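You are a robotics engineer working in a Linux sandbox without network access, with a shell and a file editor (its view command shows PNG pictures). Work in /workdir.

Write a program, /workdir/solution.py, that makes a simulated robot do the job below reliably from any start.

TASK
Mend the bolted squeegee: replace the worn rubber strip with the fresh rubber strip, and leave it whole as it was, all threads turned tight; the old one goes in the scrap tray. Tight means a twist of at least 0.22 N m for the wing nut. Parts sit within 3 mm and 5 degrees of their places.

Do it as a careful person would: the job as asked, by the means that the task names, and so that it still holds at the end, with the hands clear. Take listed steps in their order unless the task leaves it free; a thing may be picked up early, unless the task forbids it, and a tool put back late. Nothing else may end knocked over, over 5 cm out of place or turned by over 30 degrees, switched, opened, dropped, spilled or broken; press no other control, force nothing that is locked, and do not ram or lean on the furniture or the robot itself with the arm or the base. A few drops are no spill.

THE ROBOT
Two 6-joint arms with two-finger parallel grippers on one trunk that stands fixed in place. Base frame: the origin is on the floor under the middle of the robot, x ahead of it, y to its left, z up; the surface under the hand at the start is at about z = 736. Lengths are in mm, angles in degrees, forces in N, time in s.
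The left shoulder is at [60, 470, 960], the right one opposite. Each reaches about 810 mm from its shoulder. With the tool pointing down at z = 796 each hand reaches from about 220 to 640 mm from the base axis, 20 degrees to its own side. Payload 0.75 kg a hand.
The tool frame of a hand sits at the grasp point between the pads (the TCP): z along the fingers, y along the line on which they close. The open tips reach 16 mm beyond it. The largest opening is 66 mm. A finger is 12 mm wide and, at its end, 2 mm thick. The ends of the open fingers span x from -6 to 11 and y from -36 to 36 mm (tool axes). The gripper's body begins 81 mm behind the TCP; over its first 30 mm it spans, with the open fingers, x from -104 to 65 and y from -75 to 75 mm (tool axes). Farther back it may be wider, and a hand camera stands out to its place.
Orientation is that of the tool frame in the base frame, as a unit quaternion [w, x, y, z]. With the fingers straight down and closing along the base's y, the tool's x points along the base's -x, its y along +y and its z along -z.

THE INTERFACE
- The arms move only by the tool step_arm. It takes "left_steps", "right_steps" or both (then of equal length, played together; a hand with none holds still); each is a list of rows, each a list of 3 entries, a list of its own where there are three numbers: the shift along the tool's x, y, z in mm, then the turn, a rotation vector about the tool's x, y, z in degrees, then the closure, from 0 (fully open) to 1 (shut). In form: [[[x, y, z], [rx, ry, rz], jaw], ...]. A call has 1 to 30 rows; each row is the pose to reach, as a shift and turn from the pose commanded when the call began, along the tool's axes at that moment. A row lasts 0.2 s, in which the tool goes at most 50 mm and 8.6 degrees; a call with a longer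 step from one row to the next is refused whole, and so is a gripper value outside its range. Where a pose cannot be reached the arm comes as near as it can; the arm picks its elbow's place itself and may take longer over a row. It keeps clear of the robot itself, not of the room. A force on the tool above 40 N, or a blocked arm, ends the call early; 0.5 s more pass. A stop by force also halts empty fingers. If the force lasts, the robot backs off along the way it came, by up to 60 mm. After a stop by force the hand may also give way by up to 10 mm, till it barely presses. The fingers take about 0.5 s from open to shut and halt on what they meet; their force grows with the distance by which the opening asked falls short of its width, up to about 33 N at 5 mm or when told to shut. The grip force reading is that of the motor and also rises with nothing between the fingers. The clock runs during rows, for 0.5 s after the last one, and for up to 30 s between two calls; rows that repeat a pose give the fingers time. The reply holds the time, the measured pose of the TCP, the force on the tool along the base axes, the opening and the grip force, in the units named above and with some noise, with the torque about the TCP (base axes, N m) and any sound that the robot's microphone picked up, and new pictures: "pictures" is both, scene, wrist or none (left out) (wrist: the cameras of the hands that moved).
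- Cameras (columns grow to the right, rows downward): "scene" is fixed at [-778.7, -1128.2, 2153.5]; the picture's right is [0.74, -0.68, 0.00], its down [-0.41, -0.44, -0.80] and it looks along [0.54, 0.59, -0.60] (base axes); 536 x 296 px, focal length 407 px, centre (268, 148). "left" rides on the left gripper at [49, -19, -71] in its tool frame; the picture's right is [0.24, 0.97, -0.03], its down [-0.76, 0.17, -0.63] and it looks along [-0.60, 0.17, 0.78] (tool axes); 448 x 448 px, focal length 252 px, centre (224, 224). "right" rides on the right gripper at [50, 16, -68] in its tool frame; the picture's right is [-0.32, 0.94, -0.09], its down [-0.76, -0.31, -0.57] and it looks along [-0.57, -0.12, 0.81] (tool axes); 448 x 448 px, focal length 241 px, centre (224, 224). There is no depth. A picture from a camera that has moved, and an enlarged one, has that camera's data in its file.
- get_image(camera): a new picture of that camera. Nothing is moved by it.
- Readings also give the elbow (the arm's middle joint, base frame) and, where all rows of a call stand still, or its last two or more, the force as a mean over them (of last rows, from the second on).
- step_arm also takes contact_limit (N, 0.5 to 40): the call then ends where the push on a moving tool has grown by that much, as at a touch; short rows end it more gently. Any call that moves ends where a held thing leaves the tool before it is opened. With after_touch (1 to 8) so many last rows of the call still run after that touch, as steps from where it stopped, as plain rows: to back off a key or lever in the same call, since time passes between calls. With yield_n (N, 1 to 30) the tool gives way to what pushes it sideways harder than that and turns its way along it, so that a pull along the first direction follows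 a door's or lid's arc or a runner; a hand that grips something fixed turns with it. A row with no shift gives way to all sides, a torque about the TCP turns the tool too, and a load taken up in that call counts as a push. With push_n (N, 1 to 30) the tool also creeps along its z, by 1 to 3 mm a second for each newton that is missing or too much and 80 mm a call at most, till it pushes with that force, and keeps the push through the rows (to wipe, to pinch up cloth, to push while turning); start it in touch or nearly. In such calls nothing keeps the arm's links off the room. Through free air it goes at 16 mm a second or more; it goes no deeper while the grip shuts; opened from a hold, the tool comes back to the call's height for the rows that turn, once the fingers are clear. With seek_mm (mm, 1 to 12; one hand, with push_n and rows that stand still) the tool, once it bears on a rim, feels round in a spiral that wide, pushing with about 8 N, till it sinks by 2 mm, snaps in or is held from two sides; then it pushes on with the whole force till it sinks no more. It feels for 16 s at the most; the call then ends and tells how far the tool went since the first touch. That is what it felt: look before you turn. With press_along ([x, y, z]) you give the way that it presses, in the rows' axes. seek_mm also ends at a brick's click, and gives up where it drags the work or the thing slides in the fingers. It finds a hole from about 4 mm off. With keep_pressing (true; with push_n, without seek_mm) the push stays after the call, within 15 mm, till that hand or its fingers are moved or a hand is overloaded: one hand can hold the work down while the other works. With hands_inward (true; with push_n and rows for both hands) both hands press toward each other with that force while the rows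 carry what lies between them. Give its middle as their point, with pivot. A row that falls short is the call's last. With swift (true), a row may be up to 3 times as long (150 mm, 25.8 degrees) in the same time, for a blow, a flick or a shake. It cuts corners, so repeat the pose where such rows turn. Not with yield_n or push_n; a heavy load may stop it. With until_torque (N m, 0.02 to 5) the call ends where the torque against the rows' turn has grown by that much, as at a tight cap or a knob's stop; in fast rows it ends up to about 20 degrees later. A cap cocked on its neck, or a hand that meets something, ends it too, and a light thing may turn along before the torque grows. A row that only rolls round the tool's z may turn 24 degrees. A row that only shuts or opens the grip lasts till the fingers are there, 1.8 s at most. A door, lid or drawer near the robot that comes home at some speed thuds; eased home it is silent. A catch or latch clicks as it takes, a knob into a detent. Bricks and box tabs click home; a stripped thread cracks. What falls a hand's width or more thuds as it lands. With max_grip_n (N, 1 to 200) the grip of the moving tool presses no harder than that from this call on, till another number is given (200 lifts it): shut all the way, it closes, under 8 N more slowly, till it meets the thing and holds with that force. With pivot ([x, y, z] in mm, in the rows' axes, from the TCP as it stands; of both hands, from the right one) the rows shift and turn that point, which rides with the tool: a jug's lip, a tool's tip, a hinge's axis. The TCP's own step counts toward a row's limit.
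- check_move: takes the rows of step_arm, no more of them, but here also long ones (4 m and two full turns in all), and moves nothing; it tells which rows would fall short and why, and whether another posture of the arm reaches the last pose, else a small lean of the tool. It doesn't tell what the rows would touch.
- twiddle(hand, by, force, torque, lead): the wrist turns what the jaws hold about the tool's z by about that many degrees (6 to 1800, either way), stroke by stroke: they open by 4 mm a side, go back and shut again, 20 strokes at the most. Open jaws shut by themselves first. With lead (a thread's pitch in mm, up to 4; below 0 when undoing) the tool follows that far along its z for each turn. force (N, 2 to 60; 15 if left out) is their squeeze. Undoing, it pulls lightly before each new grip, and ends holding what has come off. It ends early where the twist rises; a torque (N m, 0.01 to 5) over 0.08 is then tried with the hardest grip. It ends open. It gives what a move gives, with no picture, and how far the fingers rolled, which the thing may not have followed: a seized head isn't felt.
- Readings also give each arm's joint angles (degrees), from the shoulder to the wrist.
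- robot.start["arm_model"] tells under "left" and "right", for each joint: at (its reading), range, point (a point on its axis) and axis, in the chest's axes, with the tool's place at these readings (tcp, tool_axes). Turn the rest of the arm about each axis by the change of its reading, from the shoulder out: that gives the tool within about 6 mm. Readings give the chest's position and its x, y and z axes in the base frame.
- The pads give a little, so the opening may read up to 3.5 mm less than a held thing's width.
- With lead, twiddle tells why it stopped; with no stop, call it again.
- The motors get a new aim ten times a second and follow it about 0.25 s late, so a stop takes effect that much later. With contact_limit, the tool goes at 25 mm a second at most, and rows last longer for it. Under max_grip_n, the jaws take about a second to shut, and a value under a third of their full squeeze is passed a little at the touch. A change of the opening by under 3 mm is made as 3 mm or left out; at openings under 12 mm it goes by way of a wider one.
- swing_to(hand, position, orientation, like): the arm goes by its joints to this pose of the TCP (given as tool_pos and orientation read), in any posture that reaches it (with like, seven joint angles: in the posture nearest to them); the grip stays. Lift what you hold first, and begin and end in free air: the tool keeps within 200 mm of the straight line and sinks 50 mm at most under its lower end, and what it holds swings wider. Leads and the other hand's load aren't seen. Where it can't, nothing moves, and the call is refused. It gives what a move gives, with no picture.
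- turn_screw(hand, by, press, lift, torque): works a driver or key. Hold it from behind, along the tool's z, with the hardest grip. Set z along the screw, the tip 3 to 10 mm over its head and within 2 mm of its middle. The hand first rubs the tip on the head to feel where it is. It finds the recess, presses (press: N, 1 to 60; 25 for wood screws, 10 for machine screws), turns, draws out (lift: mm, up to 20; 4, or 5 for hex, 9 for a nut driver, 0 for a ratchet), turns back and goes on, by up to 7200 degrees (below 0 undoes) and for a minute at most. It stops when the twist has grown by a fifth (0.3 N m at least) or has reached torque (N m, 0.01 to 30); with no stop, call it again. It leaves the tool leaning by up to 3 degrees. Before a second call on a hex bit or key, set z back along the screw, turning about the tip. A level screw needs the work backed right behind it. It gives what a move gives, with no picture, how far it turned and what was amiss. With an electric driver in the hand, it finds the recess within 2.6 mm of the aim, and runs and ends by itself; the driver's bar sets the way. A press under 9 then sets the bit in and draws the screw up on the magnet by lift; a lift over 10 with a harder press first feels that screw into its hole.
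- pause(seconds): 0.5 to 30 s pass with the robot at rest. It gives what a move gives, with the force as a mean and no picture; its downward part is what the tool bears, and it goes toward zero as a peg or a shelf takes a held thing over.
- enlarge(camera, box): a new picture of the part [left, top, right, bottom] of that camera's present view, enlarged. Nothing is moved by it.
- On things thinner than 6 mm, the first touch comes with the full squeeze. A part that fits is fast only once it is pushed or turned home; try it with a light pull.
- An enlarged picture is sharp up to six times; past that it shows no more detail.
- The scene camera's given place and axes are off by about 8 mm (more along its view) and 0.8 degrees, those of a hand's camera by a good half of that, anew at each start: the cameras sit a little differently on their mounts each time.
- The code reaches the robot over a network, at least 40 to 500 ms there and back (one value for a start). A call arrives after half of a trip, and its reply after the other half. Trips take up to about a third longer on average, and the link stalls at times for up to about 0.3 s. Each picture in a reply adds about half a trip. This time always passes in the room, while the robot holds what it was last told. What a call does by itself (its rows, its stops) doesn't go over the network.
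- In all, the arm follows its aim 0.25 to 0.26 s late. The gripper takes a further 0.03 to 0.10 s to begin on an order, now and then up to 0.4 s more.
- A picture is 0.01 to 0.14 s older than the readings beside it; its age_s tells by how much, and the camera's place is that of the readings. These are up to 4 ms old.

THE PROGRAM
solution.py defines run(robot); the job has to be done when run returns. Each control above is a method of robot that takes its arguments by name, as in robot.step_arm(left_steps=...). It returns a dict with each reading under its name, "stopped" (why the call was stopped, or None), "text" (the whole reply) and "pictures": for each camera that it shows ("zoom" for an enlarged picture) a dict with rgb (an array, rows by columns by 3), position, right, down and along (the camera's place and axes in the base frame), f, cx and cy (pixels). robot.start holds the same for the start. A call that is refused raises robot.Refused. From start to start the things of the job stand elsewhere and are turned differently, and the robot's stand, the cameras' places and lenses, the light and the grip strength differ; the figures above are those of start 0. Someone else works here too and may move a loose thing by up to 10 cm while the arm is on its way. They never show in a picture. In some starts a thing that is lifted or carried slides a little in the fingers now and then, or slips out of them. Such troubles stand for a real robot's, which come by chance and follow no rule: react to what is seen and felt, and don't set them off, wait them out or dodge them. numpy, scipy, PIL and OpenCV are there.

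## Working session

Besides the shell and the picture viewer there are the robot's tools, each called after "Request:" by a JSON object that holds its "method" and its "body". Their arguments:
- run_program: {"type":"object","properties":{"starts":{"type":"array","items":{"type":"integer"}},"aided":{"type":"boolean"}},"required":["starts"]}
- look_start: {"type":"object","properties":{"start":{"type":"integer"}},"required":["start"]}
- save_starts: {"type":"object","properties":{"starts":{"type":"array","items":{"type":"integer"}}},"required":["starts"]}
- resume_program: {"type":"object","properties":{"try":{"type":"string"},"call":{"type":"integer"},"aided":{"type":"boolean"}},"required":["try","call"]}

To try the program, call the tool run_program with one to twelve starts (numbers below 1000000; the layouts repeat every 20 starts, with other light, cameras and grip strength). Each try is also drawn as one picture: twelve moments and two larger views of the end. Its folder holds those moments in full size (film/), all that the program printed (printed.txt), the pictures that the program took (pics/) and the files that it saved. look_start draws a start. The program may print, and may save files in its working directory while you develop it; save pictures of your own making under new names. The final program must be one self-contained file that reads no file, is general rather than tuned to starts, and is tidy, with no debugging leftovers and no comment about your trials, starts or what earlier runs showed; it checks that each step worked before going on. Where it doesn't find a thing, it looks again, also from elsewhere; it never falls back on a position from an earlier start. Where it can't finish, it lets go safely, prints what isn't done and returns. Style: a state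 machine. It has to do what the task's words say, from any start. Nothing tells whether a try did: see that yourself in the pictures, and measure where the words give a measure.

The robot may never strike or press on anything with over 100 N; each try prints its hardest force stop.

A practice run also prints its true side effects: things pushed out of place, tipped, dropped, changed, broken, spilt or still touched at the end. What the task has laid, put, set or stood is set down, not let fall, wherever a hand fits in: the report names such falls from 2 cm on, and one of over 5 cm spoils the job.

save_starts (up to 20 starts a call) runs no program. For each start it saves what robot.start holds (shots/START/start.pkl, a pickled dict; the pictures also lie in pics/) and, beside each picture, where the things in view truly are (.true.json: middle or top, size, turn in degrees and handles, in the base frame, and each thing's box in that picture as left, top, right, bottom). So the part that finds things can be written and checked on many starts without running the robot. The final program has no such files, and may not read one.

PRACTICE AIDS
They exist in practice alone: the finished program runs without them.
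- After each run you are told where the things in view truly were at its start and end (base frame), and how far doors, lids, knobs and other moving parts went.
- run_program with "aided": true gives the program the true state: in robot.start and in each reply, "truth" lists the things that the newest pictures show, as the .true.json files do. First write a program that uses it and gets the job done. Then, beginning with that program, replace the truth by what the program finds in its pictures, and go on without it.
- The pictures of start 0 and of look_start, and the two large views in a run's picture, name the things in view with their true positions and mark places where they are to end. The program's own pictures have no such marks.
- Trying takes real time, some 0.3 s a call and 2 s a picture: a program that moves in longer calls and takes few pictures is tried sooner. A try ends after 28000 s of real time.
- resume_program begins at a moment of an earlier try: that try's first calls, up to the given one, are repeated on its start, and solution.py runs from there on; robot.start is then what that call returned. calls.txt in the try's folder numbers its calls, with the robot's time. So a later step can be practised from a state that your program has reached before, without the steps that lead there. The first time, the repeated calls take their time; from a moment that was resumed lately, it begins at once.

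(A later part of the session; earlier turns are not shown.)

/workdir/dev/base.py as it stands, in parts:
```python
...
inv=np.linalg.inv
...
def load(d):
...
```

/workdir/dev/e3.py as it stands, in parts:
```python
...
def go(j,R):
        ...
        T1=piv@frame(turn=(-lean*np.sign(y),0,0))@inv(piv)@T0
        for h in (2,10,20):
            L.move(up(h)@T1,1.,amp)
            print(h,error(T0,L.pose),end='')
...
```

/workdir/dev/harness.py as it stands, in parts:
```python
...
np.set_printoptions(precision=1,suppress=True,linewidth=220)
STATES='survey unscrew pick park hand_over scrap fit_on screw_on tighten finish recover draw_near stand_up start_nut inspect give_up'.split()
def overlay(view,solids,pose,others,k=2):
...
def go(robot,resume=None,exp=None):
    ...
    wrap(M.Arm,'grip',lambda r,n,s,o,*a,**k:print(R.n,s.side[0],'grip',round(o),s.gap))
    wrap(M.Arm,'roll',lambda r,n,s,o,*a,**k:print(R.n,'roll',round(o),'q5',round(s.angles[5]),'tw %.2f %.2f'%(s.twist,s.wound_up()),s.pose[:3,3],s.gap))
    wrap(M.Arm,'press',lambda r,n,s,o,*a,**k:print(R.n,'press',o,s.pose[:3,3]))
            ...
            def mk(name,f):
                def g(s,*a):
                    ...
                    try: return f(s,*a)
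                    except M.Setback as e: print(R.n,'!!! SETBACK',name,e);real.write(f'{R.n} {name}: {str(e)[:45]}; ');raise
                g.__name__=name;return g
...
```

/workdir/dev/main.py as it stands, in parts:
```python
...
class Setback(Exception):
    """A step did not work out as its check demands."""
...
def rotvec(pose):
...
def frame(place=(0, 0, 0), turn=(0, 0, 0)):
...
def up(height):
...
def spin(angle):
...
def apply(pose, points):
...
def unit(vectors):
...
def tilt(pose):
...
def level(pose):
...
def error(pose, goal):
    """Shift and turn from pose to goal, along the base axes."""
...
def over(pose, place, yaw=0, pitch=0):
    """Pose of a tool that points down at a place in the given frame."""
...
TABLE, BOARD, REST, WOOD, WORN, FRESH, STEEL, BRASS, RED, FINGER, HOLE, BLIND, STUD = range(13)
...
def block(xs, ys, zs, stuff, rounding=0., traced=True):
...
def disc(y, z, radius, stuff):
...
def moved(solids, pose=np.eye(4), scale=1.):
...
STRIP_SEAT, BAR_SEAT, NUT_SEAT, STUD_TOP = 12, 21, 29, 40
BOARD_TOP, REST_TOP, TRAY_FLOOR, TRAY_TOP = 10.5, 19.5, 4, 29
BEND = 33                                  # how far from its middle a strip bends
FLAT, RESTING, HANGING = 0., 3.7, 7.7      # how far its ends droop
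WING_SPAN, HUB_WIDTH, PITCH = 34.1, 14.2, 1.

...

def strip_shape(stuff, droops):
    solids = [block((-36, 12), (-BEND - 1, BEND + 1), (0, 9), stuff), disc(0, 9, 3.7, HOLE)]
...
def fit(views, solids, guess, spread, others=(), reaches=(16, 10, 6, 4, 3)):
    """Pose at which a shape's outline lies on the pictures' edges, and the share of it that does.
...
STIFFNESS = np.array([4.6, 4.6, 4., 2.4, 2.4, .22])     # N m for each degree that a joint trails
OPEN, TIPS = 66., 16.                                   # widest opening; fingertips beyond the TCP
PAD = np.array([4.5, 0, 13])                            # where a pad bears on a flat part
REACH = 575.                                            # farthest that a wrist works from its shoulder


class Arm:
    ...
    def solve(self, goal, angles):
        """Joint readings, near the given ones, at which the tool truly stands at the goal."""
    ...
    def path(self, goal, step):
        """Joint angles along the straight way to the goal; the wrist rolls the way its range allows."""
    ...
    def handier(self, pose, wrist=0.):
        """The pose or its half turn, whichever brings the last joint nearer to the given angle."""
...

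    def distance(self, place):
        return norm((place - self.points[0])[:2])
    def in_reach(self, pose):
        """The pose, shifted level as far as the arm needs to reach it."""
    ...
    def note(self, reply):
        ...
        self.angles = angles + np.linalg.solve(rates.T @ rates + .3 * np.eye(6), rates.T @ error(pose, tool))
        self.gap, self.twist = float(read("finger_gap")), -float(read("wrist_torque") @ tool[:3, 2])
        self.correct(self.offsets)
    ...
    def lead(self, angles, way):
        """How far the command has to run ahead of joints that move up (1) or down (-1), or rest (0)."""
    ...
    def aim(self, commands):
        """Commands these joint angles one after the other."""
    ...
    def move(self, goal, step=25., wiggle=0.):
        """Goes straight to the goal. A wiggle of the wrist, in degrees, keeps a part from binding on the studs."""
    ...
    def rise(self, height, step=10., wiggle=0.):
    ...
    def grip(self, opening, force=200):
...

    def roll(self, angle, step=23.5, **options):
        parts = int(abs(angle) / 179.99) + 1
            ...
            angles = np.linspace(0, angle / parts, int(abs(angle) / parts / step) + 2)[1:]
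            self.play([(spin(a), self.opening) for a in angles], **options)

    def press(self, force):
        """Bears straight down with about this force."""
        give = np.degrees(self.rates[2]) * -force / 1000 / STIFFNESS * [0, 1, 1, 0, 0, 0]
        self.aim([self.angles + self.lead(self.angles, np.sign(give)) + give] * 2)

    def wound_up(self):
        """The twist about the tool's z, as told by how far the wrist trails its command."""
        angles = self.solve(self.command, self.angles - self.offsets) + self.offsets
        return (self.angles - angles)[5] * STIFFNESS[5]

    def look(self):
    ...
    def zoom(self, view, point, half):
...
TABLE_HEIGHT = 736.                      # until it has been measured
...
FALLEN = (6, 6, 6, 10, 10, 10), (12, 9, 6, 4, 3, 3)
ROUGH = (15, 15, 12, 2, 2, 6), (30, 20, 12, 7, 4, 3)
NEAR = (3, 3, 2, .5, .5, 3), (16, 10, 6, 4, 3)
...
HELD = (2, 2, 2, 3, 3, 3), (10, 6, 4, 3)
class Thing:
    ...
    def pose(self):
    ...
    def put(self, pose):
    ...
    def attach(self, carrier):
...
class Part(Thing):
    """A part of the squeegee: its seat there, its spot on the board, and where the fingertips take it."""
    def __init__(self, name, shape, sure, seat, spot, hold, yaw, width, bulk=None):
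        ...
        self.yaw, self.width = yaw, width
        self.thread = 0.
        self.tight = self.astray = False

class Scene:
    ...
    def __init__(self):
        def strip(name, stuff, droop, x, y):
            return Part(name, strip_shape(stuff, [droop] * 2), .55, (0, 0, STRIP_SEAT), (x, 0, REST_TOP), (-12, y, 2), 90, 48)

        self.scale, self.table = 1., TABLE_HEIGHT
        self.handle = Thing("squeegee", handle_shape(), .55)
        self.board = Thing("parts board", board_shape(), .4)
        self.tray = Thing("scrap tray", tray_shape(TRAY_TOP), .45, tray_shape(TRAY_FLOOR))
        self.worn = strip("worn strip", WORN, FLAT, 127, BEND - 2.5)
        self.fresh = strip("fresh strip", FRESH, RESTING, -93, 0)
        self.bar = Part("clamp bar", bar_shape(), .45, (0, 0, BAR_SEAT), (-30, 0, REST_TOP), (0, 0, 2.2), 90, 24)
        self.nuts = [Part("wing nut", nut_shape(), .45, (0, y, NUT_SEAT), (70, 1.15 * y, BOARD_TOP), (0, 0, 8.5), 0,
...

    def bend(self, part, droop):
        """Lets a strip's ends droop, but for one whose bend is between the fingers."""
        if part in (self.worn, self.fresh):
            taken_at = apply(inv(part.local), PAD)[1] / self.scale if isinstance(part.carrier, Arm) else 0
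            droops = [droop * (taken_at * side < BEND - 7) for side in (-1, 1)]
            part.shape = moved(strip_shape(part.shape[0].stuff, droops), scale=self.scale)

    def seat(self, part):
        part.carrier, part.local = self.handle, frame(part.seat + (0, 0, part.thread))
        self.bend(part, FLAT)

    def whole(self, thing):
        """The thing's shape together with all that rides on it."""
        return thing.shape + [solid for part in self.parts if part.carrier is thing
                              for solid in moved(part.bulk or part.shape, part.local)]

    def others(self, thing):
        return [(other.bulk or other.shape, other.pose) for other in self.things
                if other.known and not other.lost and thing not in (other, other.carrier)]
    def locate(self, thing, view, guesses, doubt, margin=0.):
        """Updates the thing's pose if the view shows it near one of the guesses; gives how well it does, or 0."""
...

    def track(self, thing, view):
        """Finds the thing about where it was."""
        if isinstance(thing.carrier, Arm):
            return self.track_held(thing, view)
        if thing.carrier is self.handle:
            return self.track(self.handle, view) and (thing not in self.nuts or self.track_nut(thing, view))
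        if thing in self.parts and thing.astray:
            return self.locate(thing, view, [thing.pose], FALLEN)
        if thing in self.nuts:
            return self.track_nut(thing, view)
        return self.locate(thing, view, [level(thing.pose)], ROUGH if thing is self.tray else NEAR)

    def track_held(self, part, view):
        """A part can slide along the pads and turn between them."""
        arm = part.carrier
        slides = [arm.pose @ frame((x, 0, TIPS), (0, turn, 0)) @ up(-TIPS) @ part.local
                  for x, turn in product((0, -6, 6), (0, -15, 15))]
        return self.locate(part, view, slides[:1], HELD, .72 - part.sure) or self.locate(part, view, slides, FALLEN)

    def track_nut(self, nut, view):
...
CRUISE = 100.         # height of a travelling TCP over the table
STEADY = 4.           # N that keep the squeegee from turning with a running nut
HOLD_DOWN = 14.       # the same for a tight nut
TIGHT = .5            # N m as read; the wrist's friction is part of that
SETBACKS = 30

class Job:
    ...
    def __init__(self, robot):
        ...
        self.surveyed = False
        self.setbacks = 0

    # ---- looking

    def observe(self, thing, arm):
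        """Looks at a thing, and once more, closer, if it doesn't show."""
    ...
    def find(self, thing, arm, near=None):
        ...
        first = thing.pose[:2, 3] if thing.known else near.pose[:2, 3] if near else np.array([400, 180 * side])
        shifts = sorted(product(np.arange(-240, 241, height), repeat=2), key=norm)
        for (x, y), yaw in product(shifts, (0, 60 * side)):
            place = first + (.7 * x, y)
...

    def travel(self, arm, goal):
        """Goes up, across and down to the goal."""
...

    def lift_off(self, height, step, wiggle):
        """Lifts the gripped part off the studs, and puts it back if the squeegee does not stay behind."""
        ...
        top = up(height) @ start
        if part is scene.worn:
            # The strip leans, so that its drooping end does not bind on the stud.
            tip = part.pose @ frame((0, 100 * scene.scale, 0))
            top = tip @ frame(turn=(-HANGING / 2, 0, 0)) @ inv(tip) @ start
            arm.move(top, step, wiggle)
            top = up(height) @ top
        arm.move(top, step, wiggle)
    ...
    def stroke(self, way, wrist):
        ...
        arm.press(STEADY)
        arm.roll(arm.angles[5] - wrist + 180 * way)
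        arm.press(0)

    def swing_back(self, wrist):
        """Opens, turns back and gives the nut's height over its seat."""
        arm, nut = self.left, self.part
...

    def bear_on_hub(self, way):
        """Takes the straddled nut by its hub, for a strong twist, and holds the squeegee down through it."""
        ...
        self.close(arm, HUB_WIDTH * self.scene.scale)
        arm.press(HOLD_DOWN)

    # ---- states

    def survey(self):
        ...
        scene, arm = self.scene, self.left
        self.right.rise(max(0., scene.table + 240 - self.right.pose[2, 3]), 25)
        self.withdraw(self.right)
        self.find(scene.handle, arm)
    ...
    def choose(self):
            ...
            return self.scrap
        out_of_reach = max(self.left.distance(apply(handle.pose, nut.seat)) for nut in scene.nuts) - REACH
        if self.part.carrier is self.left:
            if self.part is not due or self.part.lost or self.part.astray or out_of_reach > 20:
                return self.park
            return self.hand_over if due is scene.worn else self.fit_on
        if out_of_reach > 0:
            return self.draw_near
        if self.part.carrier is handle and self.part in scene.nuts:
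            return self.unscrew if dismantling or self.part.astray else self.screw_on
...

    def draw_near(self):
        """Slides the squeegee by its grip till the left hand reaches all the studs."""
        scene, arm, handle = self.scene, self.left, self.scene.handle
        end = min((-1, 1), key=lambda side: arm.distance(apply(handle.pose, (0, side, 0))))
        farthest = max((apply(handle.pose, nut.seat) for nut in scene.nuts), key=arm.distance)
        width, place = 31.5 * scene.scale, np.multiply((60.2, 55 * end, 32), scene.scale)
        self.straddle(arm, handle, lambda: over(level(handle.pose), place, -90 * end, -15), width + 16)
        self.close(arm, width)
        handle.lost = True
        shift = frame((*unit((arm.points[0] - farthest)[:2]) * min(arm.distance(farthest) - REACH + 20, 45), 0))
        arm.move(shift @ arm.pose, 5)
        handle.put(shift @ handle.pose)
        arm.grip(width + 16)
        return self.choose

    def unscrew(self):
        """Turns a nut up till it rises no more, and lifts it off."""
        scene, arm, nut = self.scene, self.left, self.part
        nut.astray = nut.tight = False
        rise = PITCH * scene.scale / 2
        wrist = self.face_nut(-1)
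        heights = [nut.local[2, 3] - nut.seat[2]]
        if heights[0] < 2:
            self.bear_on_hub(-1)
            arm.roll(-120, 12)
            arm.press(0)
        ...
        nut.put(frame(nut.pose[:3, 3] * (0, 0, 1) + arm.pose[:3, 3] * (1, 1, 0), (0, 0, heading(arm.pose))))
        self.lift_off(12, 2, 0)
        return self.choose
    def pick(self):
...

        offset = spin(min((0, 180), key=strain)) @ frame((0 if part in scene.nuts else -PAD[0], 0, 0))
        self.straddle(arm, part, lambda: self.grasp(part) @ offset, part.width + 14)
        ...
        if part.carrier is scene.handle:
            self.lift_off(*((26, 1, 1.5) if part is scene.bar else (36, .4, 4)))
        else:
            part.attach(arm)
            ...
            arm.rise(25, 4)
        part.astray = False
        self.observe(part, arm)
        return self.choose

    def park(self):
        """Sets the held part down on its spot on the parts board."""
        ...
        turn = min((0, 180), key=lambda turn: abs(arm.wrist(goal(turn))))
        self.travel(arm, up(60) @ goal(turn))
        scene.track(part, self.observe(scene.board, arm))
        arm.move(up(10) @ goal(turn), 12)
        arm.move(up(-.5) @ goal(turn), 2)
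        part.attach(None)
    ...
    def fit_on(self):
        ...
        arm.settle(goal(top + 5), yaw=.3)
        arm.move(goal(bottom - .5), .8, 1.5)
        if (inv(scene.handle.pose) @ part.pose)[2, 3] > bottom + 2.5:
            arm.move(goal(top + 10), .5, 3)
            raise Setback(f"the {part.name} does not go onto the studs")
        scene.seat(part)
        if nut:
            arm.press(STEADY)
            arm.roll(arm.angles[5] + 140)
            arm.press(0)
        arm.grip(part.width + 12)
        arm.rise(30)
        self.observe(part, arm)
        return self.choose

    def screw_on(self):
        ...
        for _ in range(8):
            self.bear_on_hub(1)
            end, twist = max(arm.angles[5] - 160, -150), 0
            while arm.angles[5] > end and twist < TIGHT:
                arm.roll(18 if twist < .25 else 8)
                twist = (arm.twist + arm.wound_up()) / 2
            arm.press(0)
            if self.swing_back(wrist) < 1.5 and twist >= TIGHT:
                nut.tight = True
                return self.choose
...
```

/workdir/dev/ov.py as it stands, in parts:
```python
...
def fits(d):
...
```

```bash
cd /workdir && python3 - <<'E'
import json
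for s in range(20):
    t={x['name']:x for x in json.load(open(f'/workdir/shots/{s}/pics/000_scene.true.json'))['things']}
    f=t.get('fresh rubber strip');print(s,f['size'][0],f['foot_top_z'][1]-f['foot_top_z'][0],f['tilt'],end='; ')
E
grep "SEE fresh" runs/024_start16/out.txt | head -4 | cut -c1-100; python3 dev/mm.py 3 420 24:16:25-33o 24:1:583
```

```text
0 203.0 13.0 0; 1 210.0 14.0 0; 2 203.0 13.0 0; 3 188.0 12.0 0; 4 189.0 11.0 0; 5 197.0 13.0 0; 6 186.0 12.0 0; 7 209.0 13.0 0; 8 189.0 12.0 0; 9 198.0 12.0 0; 10 206.0 13.0 0; 11 190.0 12.0 0; 12 208.0 13.0 0; 13 208.0 14.0 0; 14 188.0 11.0 0; 15 190.0 11.0 0; 16 215.0 15.0 0; 17 207.0 14.0 0; 18 202.0 13.0 0; 19 213.0 14.0 0; 23   SEE fresh strip 0.00 FAIL [443.2 -19.2 746.5] h -170.0 d [ 0.  0.  0.  0.  0. -0.] 
25   SEE fresh strip no guess
27   SEE fresh strip 0.00 FAIL [389.4   7.1 746.5] h -110.0 d [0. 0. 0. 0. 0. 0.] 
29   SEE fresh strip no guess
```

View /workdir/pics/m.png

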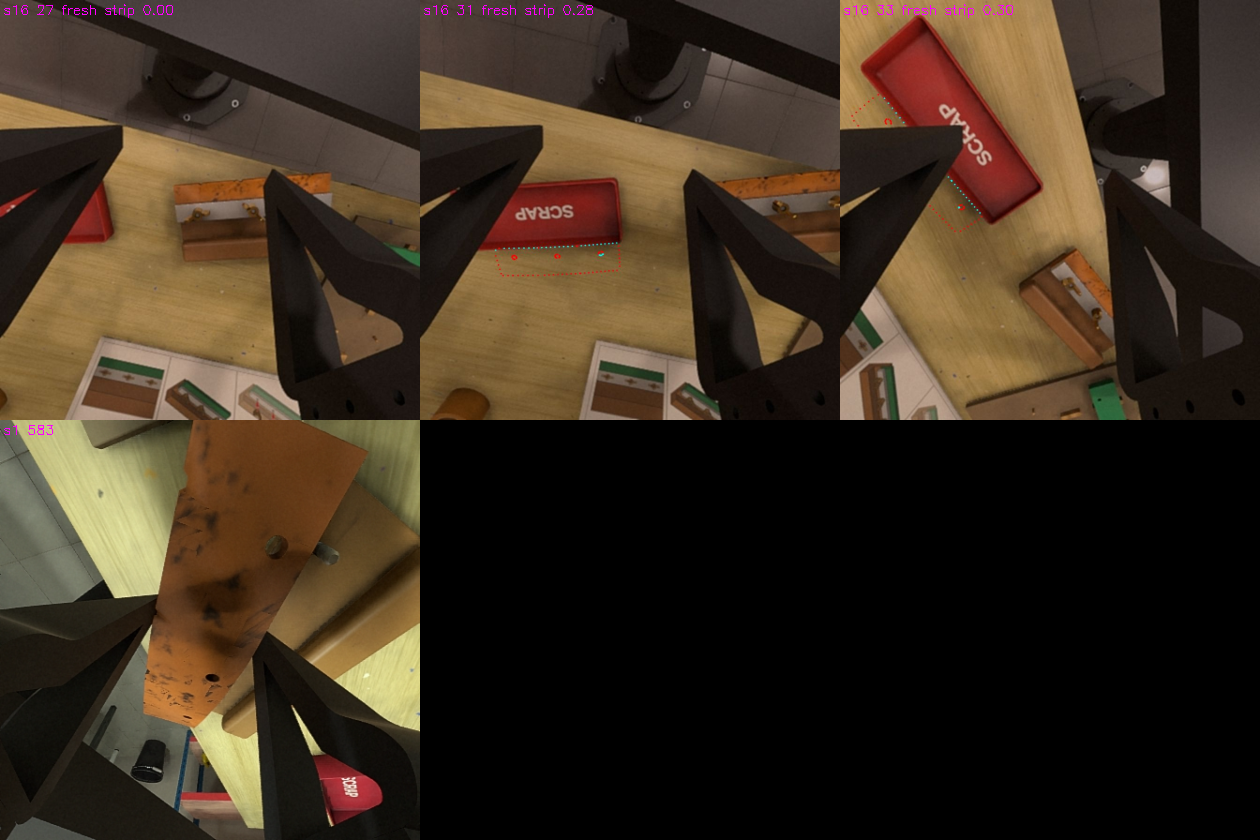

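```bash
cd /workdir && cat >> dev/e3.py <<'E'
TR=((0,0,0,0),(0,0,0,4),(19,0,2,0),(19,0,3.5,4),(17,0,2,4))
go0=go
def go(j,R):
    go0(j,R)
    s,L,Rr=j.scene,j.left,j.right
    j.part=s.fresh
    try: j.pick()
    except Setback as e: print(e)
    j.travel(L,over(up(s.table),(330,100,130),0))
    L.look()
    print([x for x in R.r.get_image(camera='left')['truth'] if x['name'][:2]=='fr'])
    Rr.move(over(up(s.table),(300,-300,260)))
    Rr.move(Rr.handier(frame((330,-100,s.table+130),(-100,0,0))))
    v=Rr.look()
    Rr.zoom(v,s.fresh.pose[:3,3],140)
E
sed -i 's/L.move(up(h)@T1,1.,amp)/L.move(up(h)@T1,.5,amp)/; s/for h in (2,10,20)/for h in (5,14,22)/' dev/e3.py; ./mk.sh resume 024_start16 538 e3
```

```text
(no output)
```

Request:
{"method": "resume_program", "body": {"try": "024_start16", "call": 538, "aided": true}}

```text
start 16: the program ran to its end; ended at 931 s after 122 calls; force stops 0; side effects: sq fresh is still touched; picture: runs/027_start16/film.png
truly, at the start (base frame, mm): bolted squeegee middle [346.0, 265.0, 767.0], turned -66.0 degrees; fresh rubber strip middle [322.0, 541.0, 770.0], turned -85.0 degrees; clamp bar middle [317.0, 252.0, 773.0], turned -65.0 degrees; wing nut middle [286.0, 320.0, 788.0], turned -66.0 degrees; wing nut middle [317.0, 252.0, 789.0], turned -109.0 degrees; wing nut middle [348.0, 183.0, 789.0], turned 130.0 degrees; worn rubber strip middle [305.0, 246.0, 764.0], turned -65.0 degrees; scrap top [445.0, -63.0, 750.0], turned -68.0 degrees; scrap tray middle [445.0, -63.0, 760.0], turned -68.0 degrees; squeegee parts board middle [434.0, 551.0, 757.0], turned -85.0 degrees
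truly, at the end (base frame, mm): bolted squeegee middle [351.0, 271.0, 767.0], turned -63.0 degrees; fresh rubber strip middle [326.0, 111.0, 858.0], turned -179.0 degrees; clamp bar middle [397.0, 548.0, 771.0], turned 95.0 degrees; wing nut middle [500.0, 646.0, 769.0], turned -86.0 degrees; wing nut middle [506.0, 558.0, 769.0], turned -86.0 degrees; wing nut middle [515.0, 472.0, 769.0], turned 94.0 degrees; worn rubber strip middle [311.0, 250.0, 764.0], turned -64.0 degrees; scrap top [445.0, -63.0, 750.0], turned -68.0 degrees; scrap tray middle [445.0, -63.0, 760.0], turned -68.0 degrees
643     true bo[351, 271, 767]/-63/0 fr[326, 111, 858]/-179/
```

```bash
cd /workdir && grep -v "  true\|move\|settle\|SEE sq\|grip 5" runs/027_start16/out.txt | cut -c1-330 | sed 's/  */ /g'; python3 - <<'E'
import sys; sys.path.insert(0,'dev')
from show import *
P=pics(rundir(27,16));mont([x[2]['rgb'] for x in (P[-3],P[-1])],2,560)
E
```

```text
TRIAL 0 0 0 0
[-0. 1. -0.]
547 l grip 0 51.2
5 [-1.2 0.7 1.8 0.4 0.4 -0. ] ('bo', 0, [746.0, 789.0]) ('wo', 1, [759.0, 771.0])
14 [-0.1 -0.1 11.2 0.3 0.5 0. ] ('bo', 0, [746.0, 789.0]) ('wo', 0, [761.0, 781.0])
22 [-1.8 1.7 18.7 0.4 0.5 -0. ] ('bo', 5, [746.0, 797.0]) ('wo', 1, [768.0, 788.0])
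TRIAL 0 0 0 4
[-0. 1. -0.]
563 l grip 0 51.2
5 [-0.5 0.2 3. 0.1 0.2 0.4] ('bo', 0, [746.0, 789.0]) ('wo', 1, [759.0, 773.0])
14 [ 0.1 0.5 12.8 0.2 0.2 0.4] ('bo', 0, [746.0, 789.0]) ('wo', 1, [762.0, 782.0])
22 [ 0. 0.3 20.8 0.3 0.1 0.4] ('bo', 0, [746.0, 789.0]) ('wo', 1, [771.0, 790.0])
TRIAL 19 0 2 0
[-0. 1. -0.]
585 l grip 0 51.2
5 [-1.6 0.1 6.6 -1.7 -0.5 -0.1] ('bo', 0, [746.0, 789.0]) ('wo', 2, [758.0, 777.0])
14 [-0.4 1.1 14.9 -1.6 -0.2 0. ] ('bo', 2, [746.0, 792.0]) ('wo', 2, [763.0, 785.0])
22 [-2.5 2.7 21.4 -1.5 -0.1 0.1] ('bo', 6, [746.0, 799.0]) ('wo', 2, [768.0, 791.0])
TRIAL 19 0 3.5 4
[-0. 1. -0.]
600 l grip 0 51.2
5 [-0.4 1.4 8.3 -3.1 -1.2 -0.3] ('bo', 0, [746.0, 789.0]) ('wo', 3, [761.0, 780.0])
14 [-1. 1.9 18.4 -3.1 -1.2 0.5] ('bo', 0, [746.0, 789.0]) ('wo', 3, [769.0, 790.0])
22 [ 0.4 0.8 26.2 -3. -1.4 -0.2] ('bo', 0, [746.0, 789.0]) ('wo', 3, [778.0, 798.0])
TRIAL 17 0 2 4
[-0. 1. -0.]
616 l grip 0 51.2
5 [-0.4 1. 7.1 -1.8 -0.9 0.4] ('bo', 0, [746.0, 789.0]) ('wo', 2, [759.0, 777.0])
14 [ 0.6 -0.2 16.6 -1.8 -1. 0.4] ('bo', 0, [746.0, 789.0]) ('wo', 2, [766.0, 787.0])
22 [-1.3 0.9 23.7 -1.6 -0.5 -0.6] ('bo', 0, [746.0, 789.0]) ('wo', 2, [775.0, 794.0])
625 === STATE pick fresh strip
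630 SEE fresh strip 0.79 [319.5 530.1 765.7] h -175.9 d [-0.1 -1.9 0.7 -0.1 -0. 0.3] 
633 SEE fresh strip 0.81 [319.8 528.8 765.3] h -175.9 d [ 0.3 -1.3 -0.4 0. 0. -0. ] 
635 l grip 0 51.2
637 SEE fresh strip 0.65 FAIL [320.3 529.5 788.2] h -175.2 d [ 0.3 -0. -0.7 -1.1 0.8 0.4] loc [ 5.3 13. 17.6]
637 SEE fresh strip 0.65 [320.6 524.6 788.5] h -175.2 d [ 0.2 1. -0.5 0.4 1.2 0.4] loc [10.3 12.8 18. ]
[{'name': 'fresh rubber strip', 'centre': [326.0, 111.0, 859.0], 'size': [215.0, 51.0, 10.0], 'yaw': -179.0, 'tilt': 0, 'foot_top_z': [847.0, 870.0]}]
END cpu 2.1549752609999997
```

View /workdir/pics/m.png

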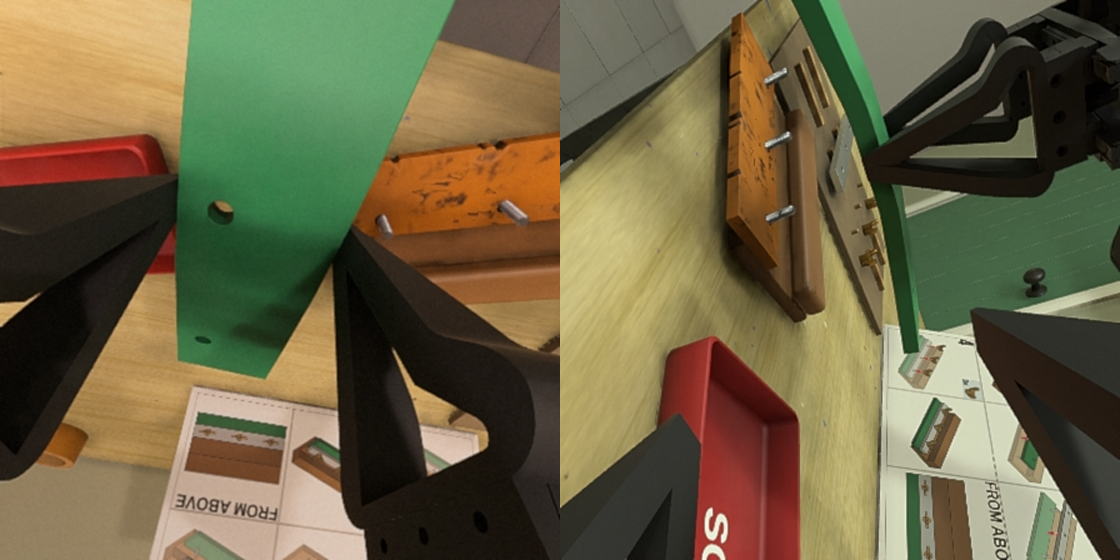

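```bash
cd /workdir && python3 - <<'E'
import sys; sys.path.insert(0,'dev')
from sub import *
method('strip_shape','''
def strip_shape(stuff, bend, droops):
    solids = [block((-36, 12), (-bend - 1, bend + 1), (0, 9), stuff), disc(0, 9, 3.7, HOLE)]
    for side, droop in zip((-1, 1), droops):
        hinge = frame((0, bend * side, 4.5))
        end = [block((-36, 12), ((bend - 1) * side, 100 * side), (0, 9), stuff), disc(70 * side, 9, 3.7, HOLE)]
        solids += moved(end, hinge @ frame(turn=(-droop * side, 0, 0)) @ inv(hinge))
    return solids
''',0)
sub('''BEND = 33                                  # how far from its middle a strip bends
FLAT, RESTING, HANGING = 0., 3.7, 7.7      # how far its ends droop
''','''BENDS = 33, 20                             # how far from its middle a short and a long strip bend
FLAT, RESTING, HANGING = 0., 3.5, 8.       # how far the ends droop
''')
sub('''        def strip(name, stuff, droop, x, y):
            return Part(name, strip_shape(stuff, [droop] * 2), .55, (0, 0, STRIP_SEAT), (x, 0, REST_TOP), (-12, y, 2), 90, 48)

        self.scale, self.table = 1., TABLE_HEIGHT
''','''        def strip(name, stuff, droop, x):
            shape = strip_shape(stuff, self.bend_at, (droop, droop))
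            return Part(name, shape, .55, (0, 0, STRIP_SEAT), (x, 0, REST_TOP), (-12, 0, 2), 90, 48)

        self.scale, self.table, self.bend_at = 1., TABLE_HEIGHT, BENDS[0]
''')
sub('''        self.worn = strip("worn strip", WORN, FLAT, 127, BEND - 2.5)
        self.fresh = strip("fresh strip", FRESH, RESTING, -93, 0)
''','''        self.worn, self.fresh = strip("worn strip", WORN, FLAT, 127), strip("fresh strip", FRESH, RESTING, -93)
''')
method('bend','''
    def bend(self, part, droop):
        """Lets a strip's ends droop, but for one whose bend is between the fingers."""
        if part in (self.worn, self.fresh):
            taken_at = apply(inv(part.local), PAD)[1] / self.scale if isinstance(part.carrier, Arm) else 0
            droops = [droop * (taken_at * side < self.bend_at - 7) for side in (-1, 1)]
            part.shape = moved(strip_shape(part.shape[0].stuff, self.bend_at, droops), scale=self.scale)

    def find_bend(self, part, view):
        """Sees where a strip bends as it hangs in the hand."""
        def share(bend_at):
            self.bend_at = bend_at
            self.bend(part, HANGING)
            return fit([view], part.shape, part.pose, HELD[0], self.others(part), HELD[1])[1]

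        self.bend_at = max(BENDS, key=share)
        self.bend(part, HANGING)
''')
method('track','''
    def track(self, thing, view):
        """Finds the thing about where it was."""
        if isinstance(thing.carrier, Arm):
            return self.track_held(thing, view)
        if self.handle in (thing, thing.carrier):
            return self.track_handle(view, thing.pose) and (thing not in self.nuts or self.track_nut(thing, view))
        if thing in self.parts and thing.astray:
            return self.locate(thing, view, [thing.pose], FALLEN)
        if thing in self.nuts:
            return self.track_nut(thing, view)
        return self.locate(thing, view, [level(thing.pose)], NEAR if thing in self.parts else ROUGH)

    def track_handle(self, view, pivot):
        """The squeegee can turn about the part that is worked on."""
        turned = [level(pivot) @ spin(angle) @ inv(level(pivot)) @ level(self.handle.pose) for angle in (0, -6, 6, -13, 13, -20, 20)]
        return self.locate(self.handle, view, turned[:1], NEAR, .17) or self.locate(self.handle, view, turned, NEAR)
''')
method('track_held','''
    def track_held(self, part, view):
        """A part can slide along the pads and turn between them."""
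        slides = [part.carrier.pose @ frame((x, 0, TIPS), (0, turn, 0)) @ up(-TIPS) @ part.local
                  for turn, x in product((0, -15, 15), (0, -6, 6, -12, 12))]
        return self.locate(part, view, slides[:5], HELD, .72 - part.sure) or self.locate(part, view, slides, FALLEN)
''')
sub('''REACH = 575.                                            # farthest that a wrist works from its shoulder
''','''REACH = 575.                                            # farthest that a wrist works from its shoulder
FRONT = 252.                                            # least x at which an upright tool clears the trunk
''')
method('distance','''
    def shortfall(self, place):
        """The level shift that brings a place within reach of the upright tool."""
        out = (place - self.points[0]) * (1, 1, 0)
        return unit(out) * min(0, REACH - norm(out)) + (max(0, FRONT - place[0]), 0, 0)
''')
sub('''        shifts = sorted(product(np.arange(-240, 241, height), repeat=2), key=norm)
''','''        shifts = sorted(product(np.arange(-240, 241, height), repeat=2), key=lambda shift: norm(shift) - .1 * side * shift[1])
''')
sub('''        self.right.rise(max(0., scene.table + 240 - self.right.pose[2, 3]), 25)
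''','')
sub('''    def travel(self, arm, goal):''','''    def shortfall(self, thing):
        """The shift that a thing needs for the hand to work on it."""
        scene = self.scene
        places = [(-48, 0, 0)] + [nut.seat for nut in scene.nuts] if thing is scene.handle else [thing.hold]
        return max(map(self.arm_for(thing).shortfall, apply(thing.pose, places)), key=norm)

    def travel(self, arm, goal):''')
sub('''        out_of_reach = max(self.left.distance(apply(handle.pose, nut.seat)) for nut in scene.nuts) - REACH
        if self.part.carrier is self.left:
            if self.part is not due or self.part.lost or self.part.astray or out_of_reach > 20:
                return self.park
            return self.hand_over if due is scene.worn else self.fit_on
        if out_of_reach > 0:
            return self.draw_near
''','''        if self.part.carrier is self.left:
            if self.part is not due or self.part.lost or self.part.astray or norm(self.shortfall(handle)) > 15:
                return self.park
            return self.hand_over if due is scene.worn else self.fit_on
        if self.shortfall(handle).any() or self.shortfall(self.part).any():
            return self.draw_near
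''')
method('draw_near','''
    def draw_near(self):
        """Slides the squeegee or the next part, with the tool leaning toward it, till the upright tool reaches it."""
        scene, handle = self.scene, self.scene.handle
        thing = handle if self.part.carrier is handle or self.shortfall(handle).any() else self.part
        arm, shift = self.arm_for(thing), self.shortfall(thing)
        if thing is handle:
            end = np.sign(shift @ handle.pose[:3, 1])
            width, grasp = 31.5 * scene.scale, over(np.eye(4), np.multiply((60.2, 55 * end, 32), scene.scale), -90 * end, -15)
        else:
            tips = frame(apply(thing.pose, thing.hold))
            lean = frame(turn=np.cross((0, 0, 1), unit(shift)) * min(1 + norm(shift) / 2, 25))
            width, grasp = thing.width, inv(level(thing.pose)) @ arm.handier(up(-2) @ tips @ lean @ inv(tips) @ self.grasp(thing))
        self.straddle(arm, thing, lambda: level(thing.pose) @ grasp, width + 15)
        self.close(arm, width + 1)
        thing.lost = True
        slide = frame(unit(shift) * min(norm(shift) + (20 if thing is handle else 6), 45))
        arm.move(slide @ arm.pose, 5)
        thing.put(slide @ thing.pose)
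        arm.grip(width + 12)
        arm.rise(40)
        if scene.track(thing, arm.look()):
            thing.lost = False
        return self.choose
''')
method('lift_off','''
    def lift_off(self):
        """Lifts the gripped part off the studs, and puts it back if the squeegee does not stay behind."""
        scene, arm, part, handle = self.scene, self.left, self.part, self.scene.handle
        start, seat, before = arm.pose, inv(handle.pose) @ part.pose, level(handle.pose)
        step, wiggle = (2, 0) if part in scene.nuts else (1, 1.5) if part is scene.bar else (.3, 4)
        clear = STUD_TOP * scene.scale - seat[2, 3] + 6
        part.attach(arm)
        scene.bend(part, HANGING)
        # A strip that is held by its bend leans, so that the drooping end does not bind on its stud.
        tip = part.pose @ frame((0, 100 * scene.scale, 0))
        leaning = tip @ frame(turn=(-3.5 * np.sign(part.hold[1]), 0, 0)) @ inv(tip) @ start
        if part.hold[1]:
            arm.move(leaning, step, wiggle)
        for height in (clear / 2, clear + 4) if part in (scene.worn, scene.fresh) else (clear,):
            arm.move(up(height) @ leaning, step, wiggle)
            if not scene.stands(arm.look(), part.pose):
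                handle.put(before)
                arm.move(start, 1, wiggle / 2)
                if arm.pose[2, 3] < start[2, 3] + .6 * clear - 3:
                    scene.seat(part)
                    part.local = seat
                handle.lost = True
                raise Setback(f"the squeegee came along with the {part.name}")
''')
sub('''    def track_held(self, part, view):''','''    def stands(self, view, pivot):
        """Whether the squeegee stands flat on the table, rather than tipped over its back edge."""
        edge = frame((76 * self.scale, 0, 0))
        tipped = [level(self.handle.pose) @ edge @ frame(turn=(0, angle, 0)) @ inv(edge) for angle in (4, 8)]
        pose, share = best_fit([view], self.whole(self.handle), tipped, HELD[0], self.others(self.handle), HELD[1])
        return self.track_handle(view, pivot) > share * (tilt(pose) > 2.5)

    def track_held(self, part, view):''')
sub('self.lift_off(12, 2, 0)','self.lift_off()')
sub('''            self.lift_off(*((26, 1, 1.5) if part is scene.bar else (36, .4, 4)))
''','''            self.lift_off()
''')
sub('''        offset = spin(min((0, 180), key=strain))''','''        if part is scene.worn:
            # A short strip comes off best by its bend, a long one by its middle; the two are tried in turn.
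            by_bend = part.carrier is scene.handle and (scene.scale < 1.03) != part.tries % 2
            part.hold[1] = (BENDS[int(scene.scale > 1.05)] - 2.5) * scene.scale * by_bend
        part.tries += 1
        offset = spin(min((0, 180), key=strain))''')
sub('''        part.astray = False
        self.observe(part, arm)
''','''        part.astray = False
        if part in (scene.worn, scene.fresh):
            scene.find_bend(part, arm.look())
        self.observe(part, arm)
''')
sub('        self.thread = 0.\n','        self.thread, self.tries = 0., 0\n')
sub('''        self.travel(arm, up(60) @ goal(turn))
        scene.track(part, self.observe(scene.board, arm))
        arm.move(up(10) @ goal(turn), 12)
''','''        self.travel(arm, arm.in_reach(frame(scene.board.pose[:3, 3] + (0, 0, 140), rotvec(goal(turn))) @ frame((30, 0, 0))))
        self.observe(scene.board, arm)
        self.travel(arm, up(25) @ goal(turn))
        scene.track(part, arm.look())
        arm.move(up(10) @ goal(turn), 8)
''')
sub('''        arm.move(goal(bottom - .5), .8, 1.5)
        if (inv(scene.handle.pose) @ part.pose)[2, 3] > bottom + 2.5:
            arm.move(goal(top + 10), .5, 3)
            raise Setback(f"the {part.name} does not go onto the studs")
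        scene.seat(part)
        if nut:
            arm.press(STEADY)
            arm.roll(arm.angles[5] + 140)
            arm.press(0)
        arm.grip(part.width + 12)
        arm.rise(30)
        self.observe(part, arm)
        return self.choose
''','''        arm.move(goal(bottom), .8, 1.5)
        arm.press(STEADY if nut else 2 * STEADY)
        for angle in (arm.angles[5] + 140,) if nut else (3, -6, 6, -3):
            arm.roll(angle)
        above = (inv(scene.handle.pose) @ part.pose)[2, 3] - bottom
        arm.press(0)
        if above > (2.5 if nut else 5):
            self.lift_off()
            raise Setback(f"the {part.name} does not go onto the studs")
        scene.seat(part)
        arm.grip(part.width + 12)
        arm.rise(30)
        self.observe(part, arm)
        return self.choose if nut else self.check_seat

    def check_seat(self):
        """Looks whether the strip or the bar lies flat on the studs from end to end."""
        scene, arm, part = self.scene, self.left, self.part
        for y in (-55, 55):
            self.travel(arm, arm.handier(arm.in_reach(over(level(scene.handle.pose), (0, y, CRUISE)))))
            view = self.observe(scene.handle, arm)
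            pose, share = fit([view], part.shape, part.pose, HELD[0], scene.others(part), HELD[1])
            if share < part.sure or abs(error(part.pose, pose)).max() > 3:
                part.astray = True
                raise Setback(f"the {part.name} does not lie flat on the studs")
        return self.choose
''')
sub('''        arm.roll(arm.angles[5] - wrist + 180 * way)
        arm.press(0)
''','''        arm.roll(arm.angles[5] - wrist + 180 * way)
        if way > 0:
            self.drags.append(arm.twist())
        arm.press(0)
''')
sub('''            end, twist = max(arm.angles[5] - 160, -150), 0
            while arm.angles[5] > end and twist < TIGHT:
                arm.roll(18 if twist < .25 else 8)
                twist = (arm.twist + arm.wound_up()) / 2
            arm.press(0)
            if self.swing_back(wrist) < 1.5 and twist >= TIGHT:
''','''            twist = self.wrench()
            arm.press(0)
            if self.swing_back(wrist) < 1.5 and twist >= TIGHT:
''')
sub('''    # ---- states
''','''    def wrench(self):
        """Turns the nut on in short steps till it is firm, or the wrist has to go back. Gives the twist on it."""
        arm, twists = self.left, [0.]
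        drag, end = np.median(self.drags), max(arm.angles[5] - 150, -125)
        while twists[-1] < TIGHT / 2:
            if arm.angles[5] < end:
                return 0.
            arm.roll(14)
            twists.append(arm.twist() - drag)
        arm.press(HOLD_FAST)
        for _ in range(6):
            arm.roll(6)
            twists.append(arm.twist() - drag)
            if np.mean(twists[-2:]) > 1.25 * TIGHT:
                break
        return np.mean(twists[-2:])

    # ---- states
''')
sub('''STEADY = 4.           # N that keep the squeegee from turning with a running nut
HOLD_DOWN = 14.       # the same for a tight nut
TIGHT = .5            # N m as read; the wrist's friction is part of that
''','''STEADY, HOLD_DOWN, HOLD_FAST = 4., 12., 20.      # N that keep the squeegee from turning with a nut
TIGHT = .29           # N m beyond the wrist's own drag, with a margin over the .22 asked for
''')
sub('''        self.setbacks = 0
''','''        self.setbacks = 0
        self.drags = [.15]
''')
sub('''    def wound_up(self):
        """The twist about the tool's z, as told by how far the wrist trails its command."""
        angles = self.solve(self.command, self.angles - self.offsets) + self.offsets
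        return (self.angles - angles)[5] * STIFFNESS[5]
''','''    def commanded(self):
        return self.solve(self.command, self.angles - self.offsets) + self.offsets

    def twist(self):
        """The twist about the tool's z, as told by its reading and by how far the wrist trails its command."""
        return (self.torque + (self.angles - self.commanded())[5] * STIFFNESS[5]) / 2
''')
sub('self.gap, self.twist =','self.gap, self.torque =')
sub('''        self.aim([self.angles + self.lead(self.angles, np.sign(give)) + give] * 2)''','''        self.aim([self.angles + self.lead(self.angles, np.sign(give)) + give] * 2)''')
sub('''            self.bear_on_hub(-1)
''','''            self.bear_on_hub(-1, HOLD_FAST)
''')
sub('self.bear_on_hub(1)','self.bear_on_hub(1, HOLD_DOWN)')
sub('def bear_on_hub(self, way):','def bear_on_hub(self, way, force):')
sub('''        arm.press(HOLD_DOWN)
''','''        arm.press(force)
''')
sub('def roll(self, angle, step=23.5, **options):','def roll(self, angle, step=23.5):')
sub('for a in angles], **options)','for a in angles])')
E
sed -i "s/'tw %.2f %.2f'%(s.twist,s.wound_up())/'tw %.2f %.2f'%(s.torque,s.twist())/; s/stand_up start_nut/stand_up check_seat/" dev/harness.py; ./mk.sh dev
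```

```text
(no output)
```

```bash
cd /workdir && python3 - <<'E'
import sys; sys.path.insert(0,'dev')
from sub import *
sub('''                    part.local = seat
''','')
sub('''        start, seat, before = arm.pose, inv(handle.pose) @ part.pose, level(handle.pose)
''','''        start, before = arm.pose, level(handle.pose)
''')
sub('STUD_TOP * scene.scale - seat[2, 3] + 6','before[2, 3] + STUD_TOP * scene.scale + 6 - part.pose[2, 3]')
E
./mk.sh dev; echo 6 > dev/limit; rm -rf runs/00* runs/01*; sed -i "s/str(e)\[:45\]/str(e)[4:40]/" dev/harness.py
```

```text
(no output)
```

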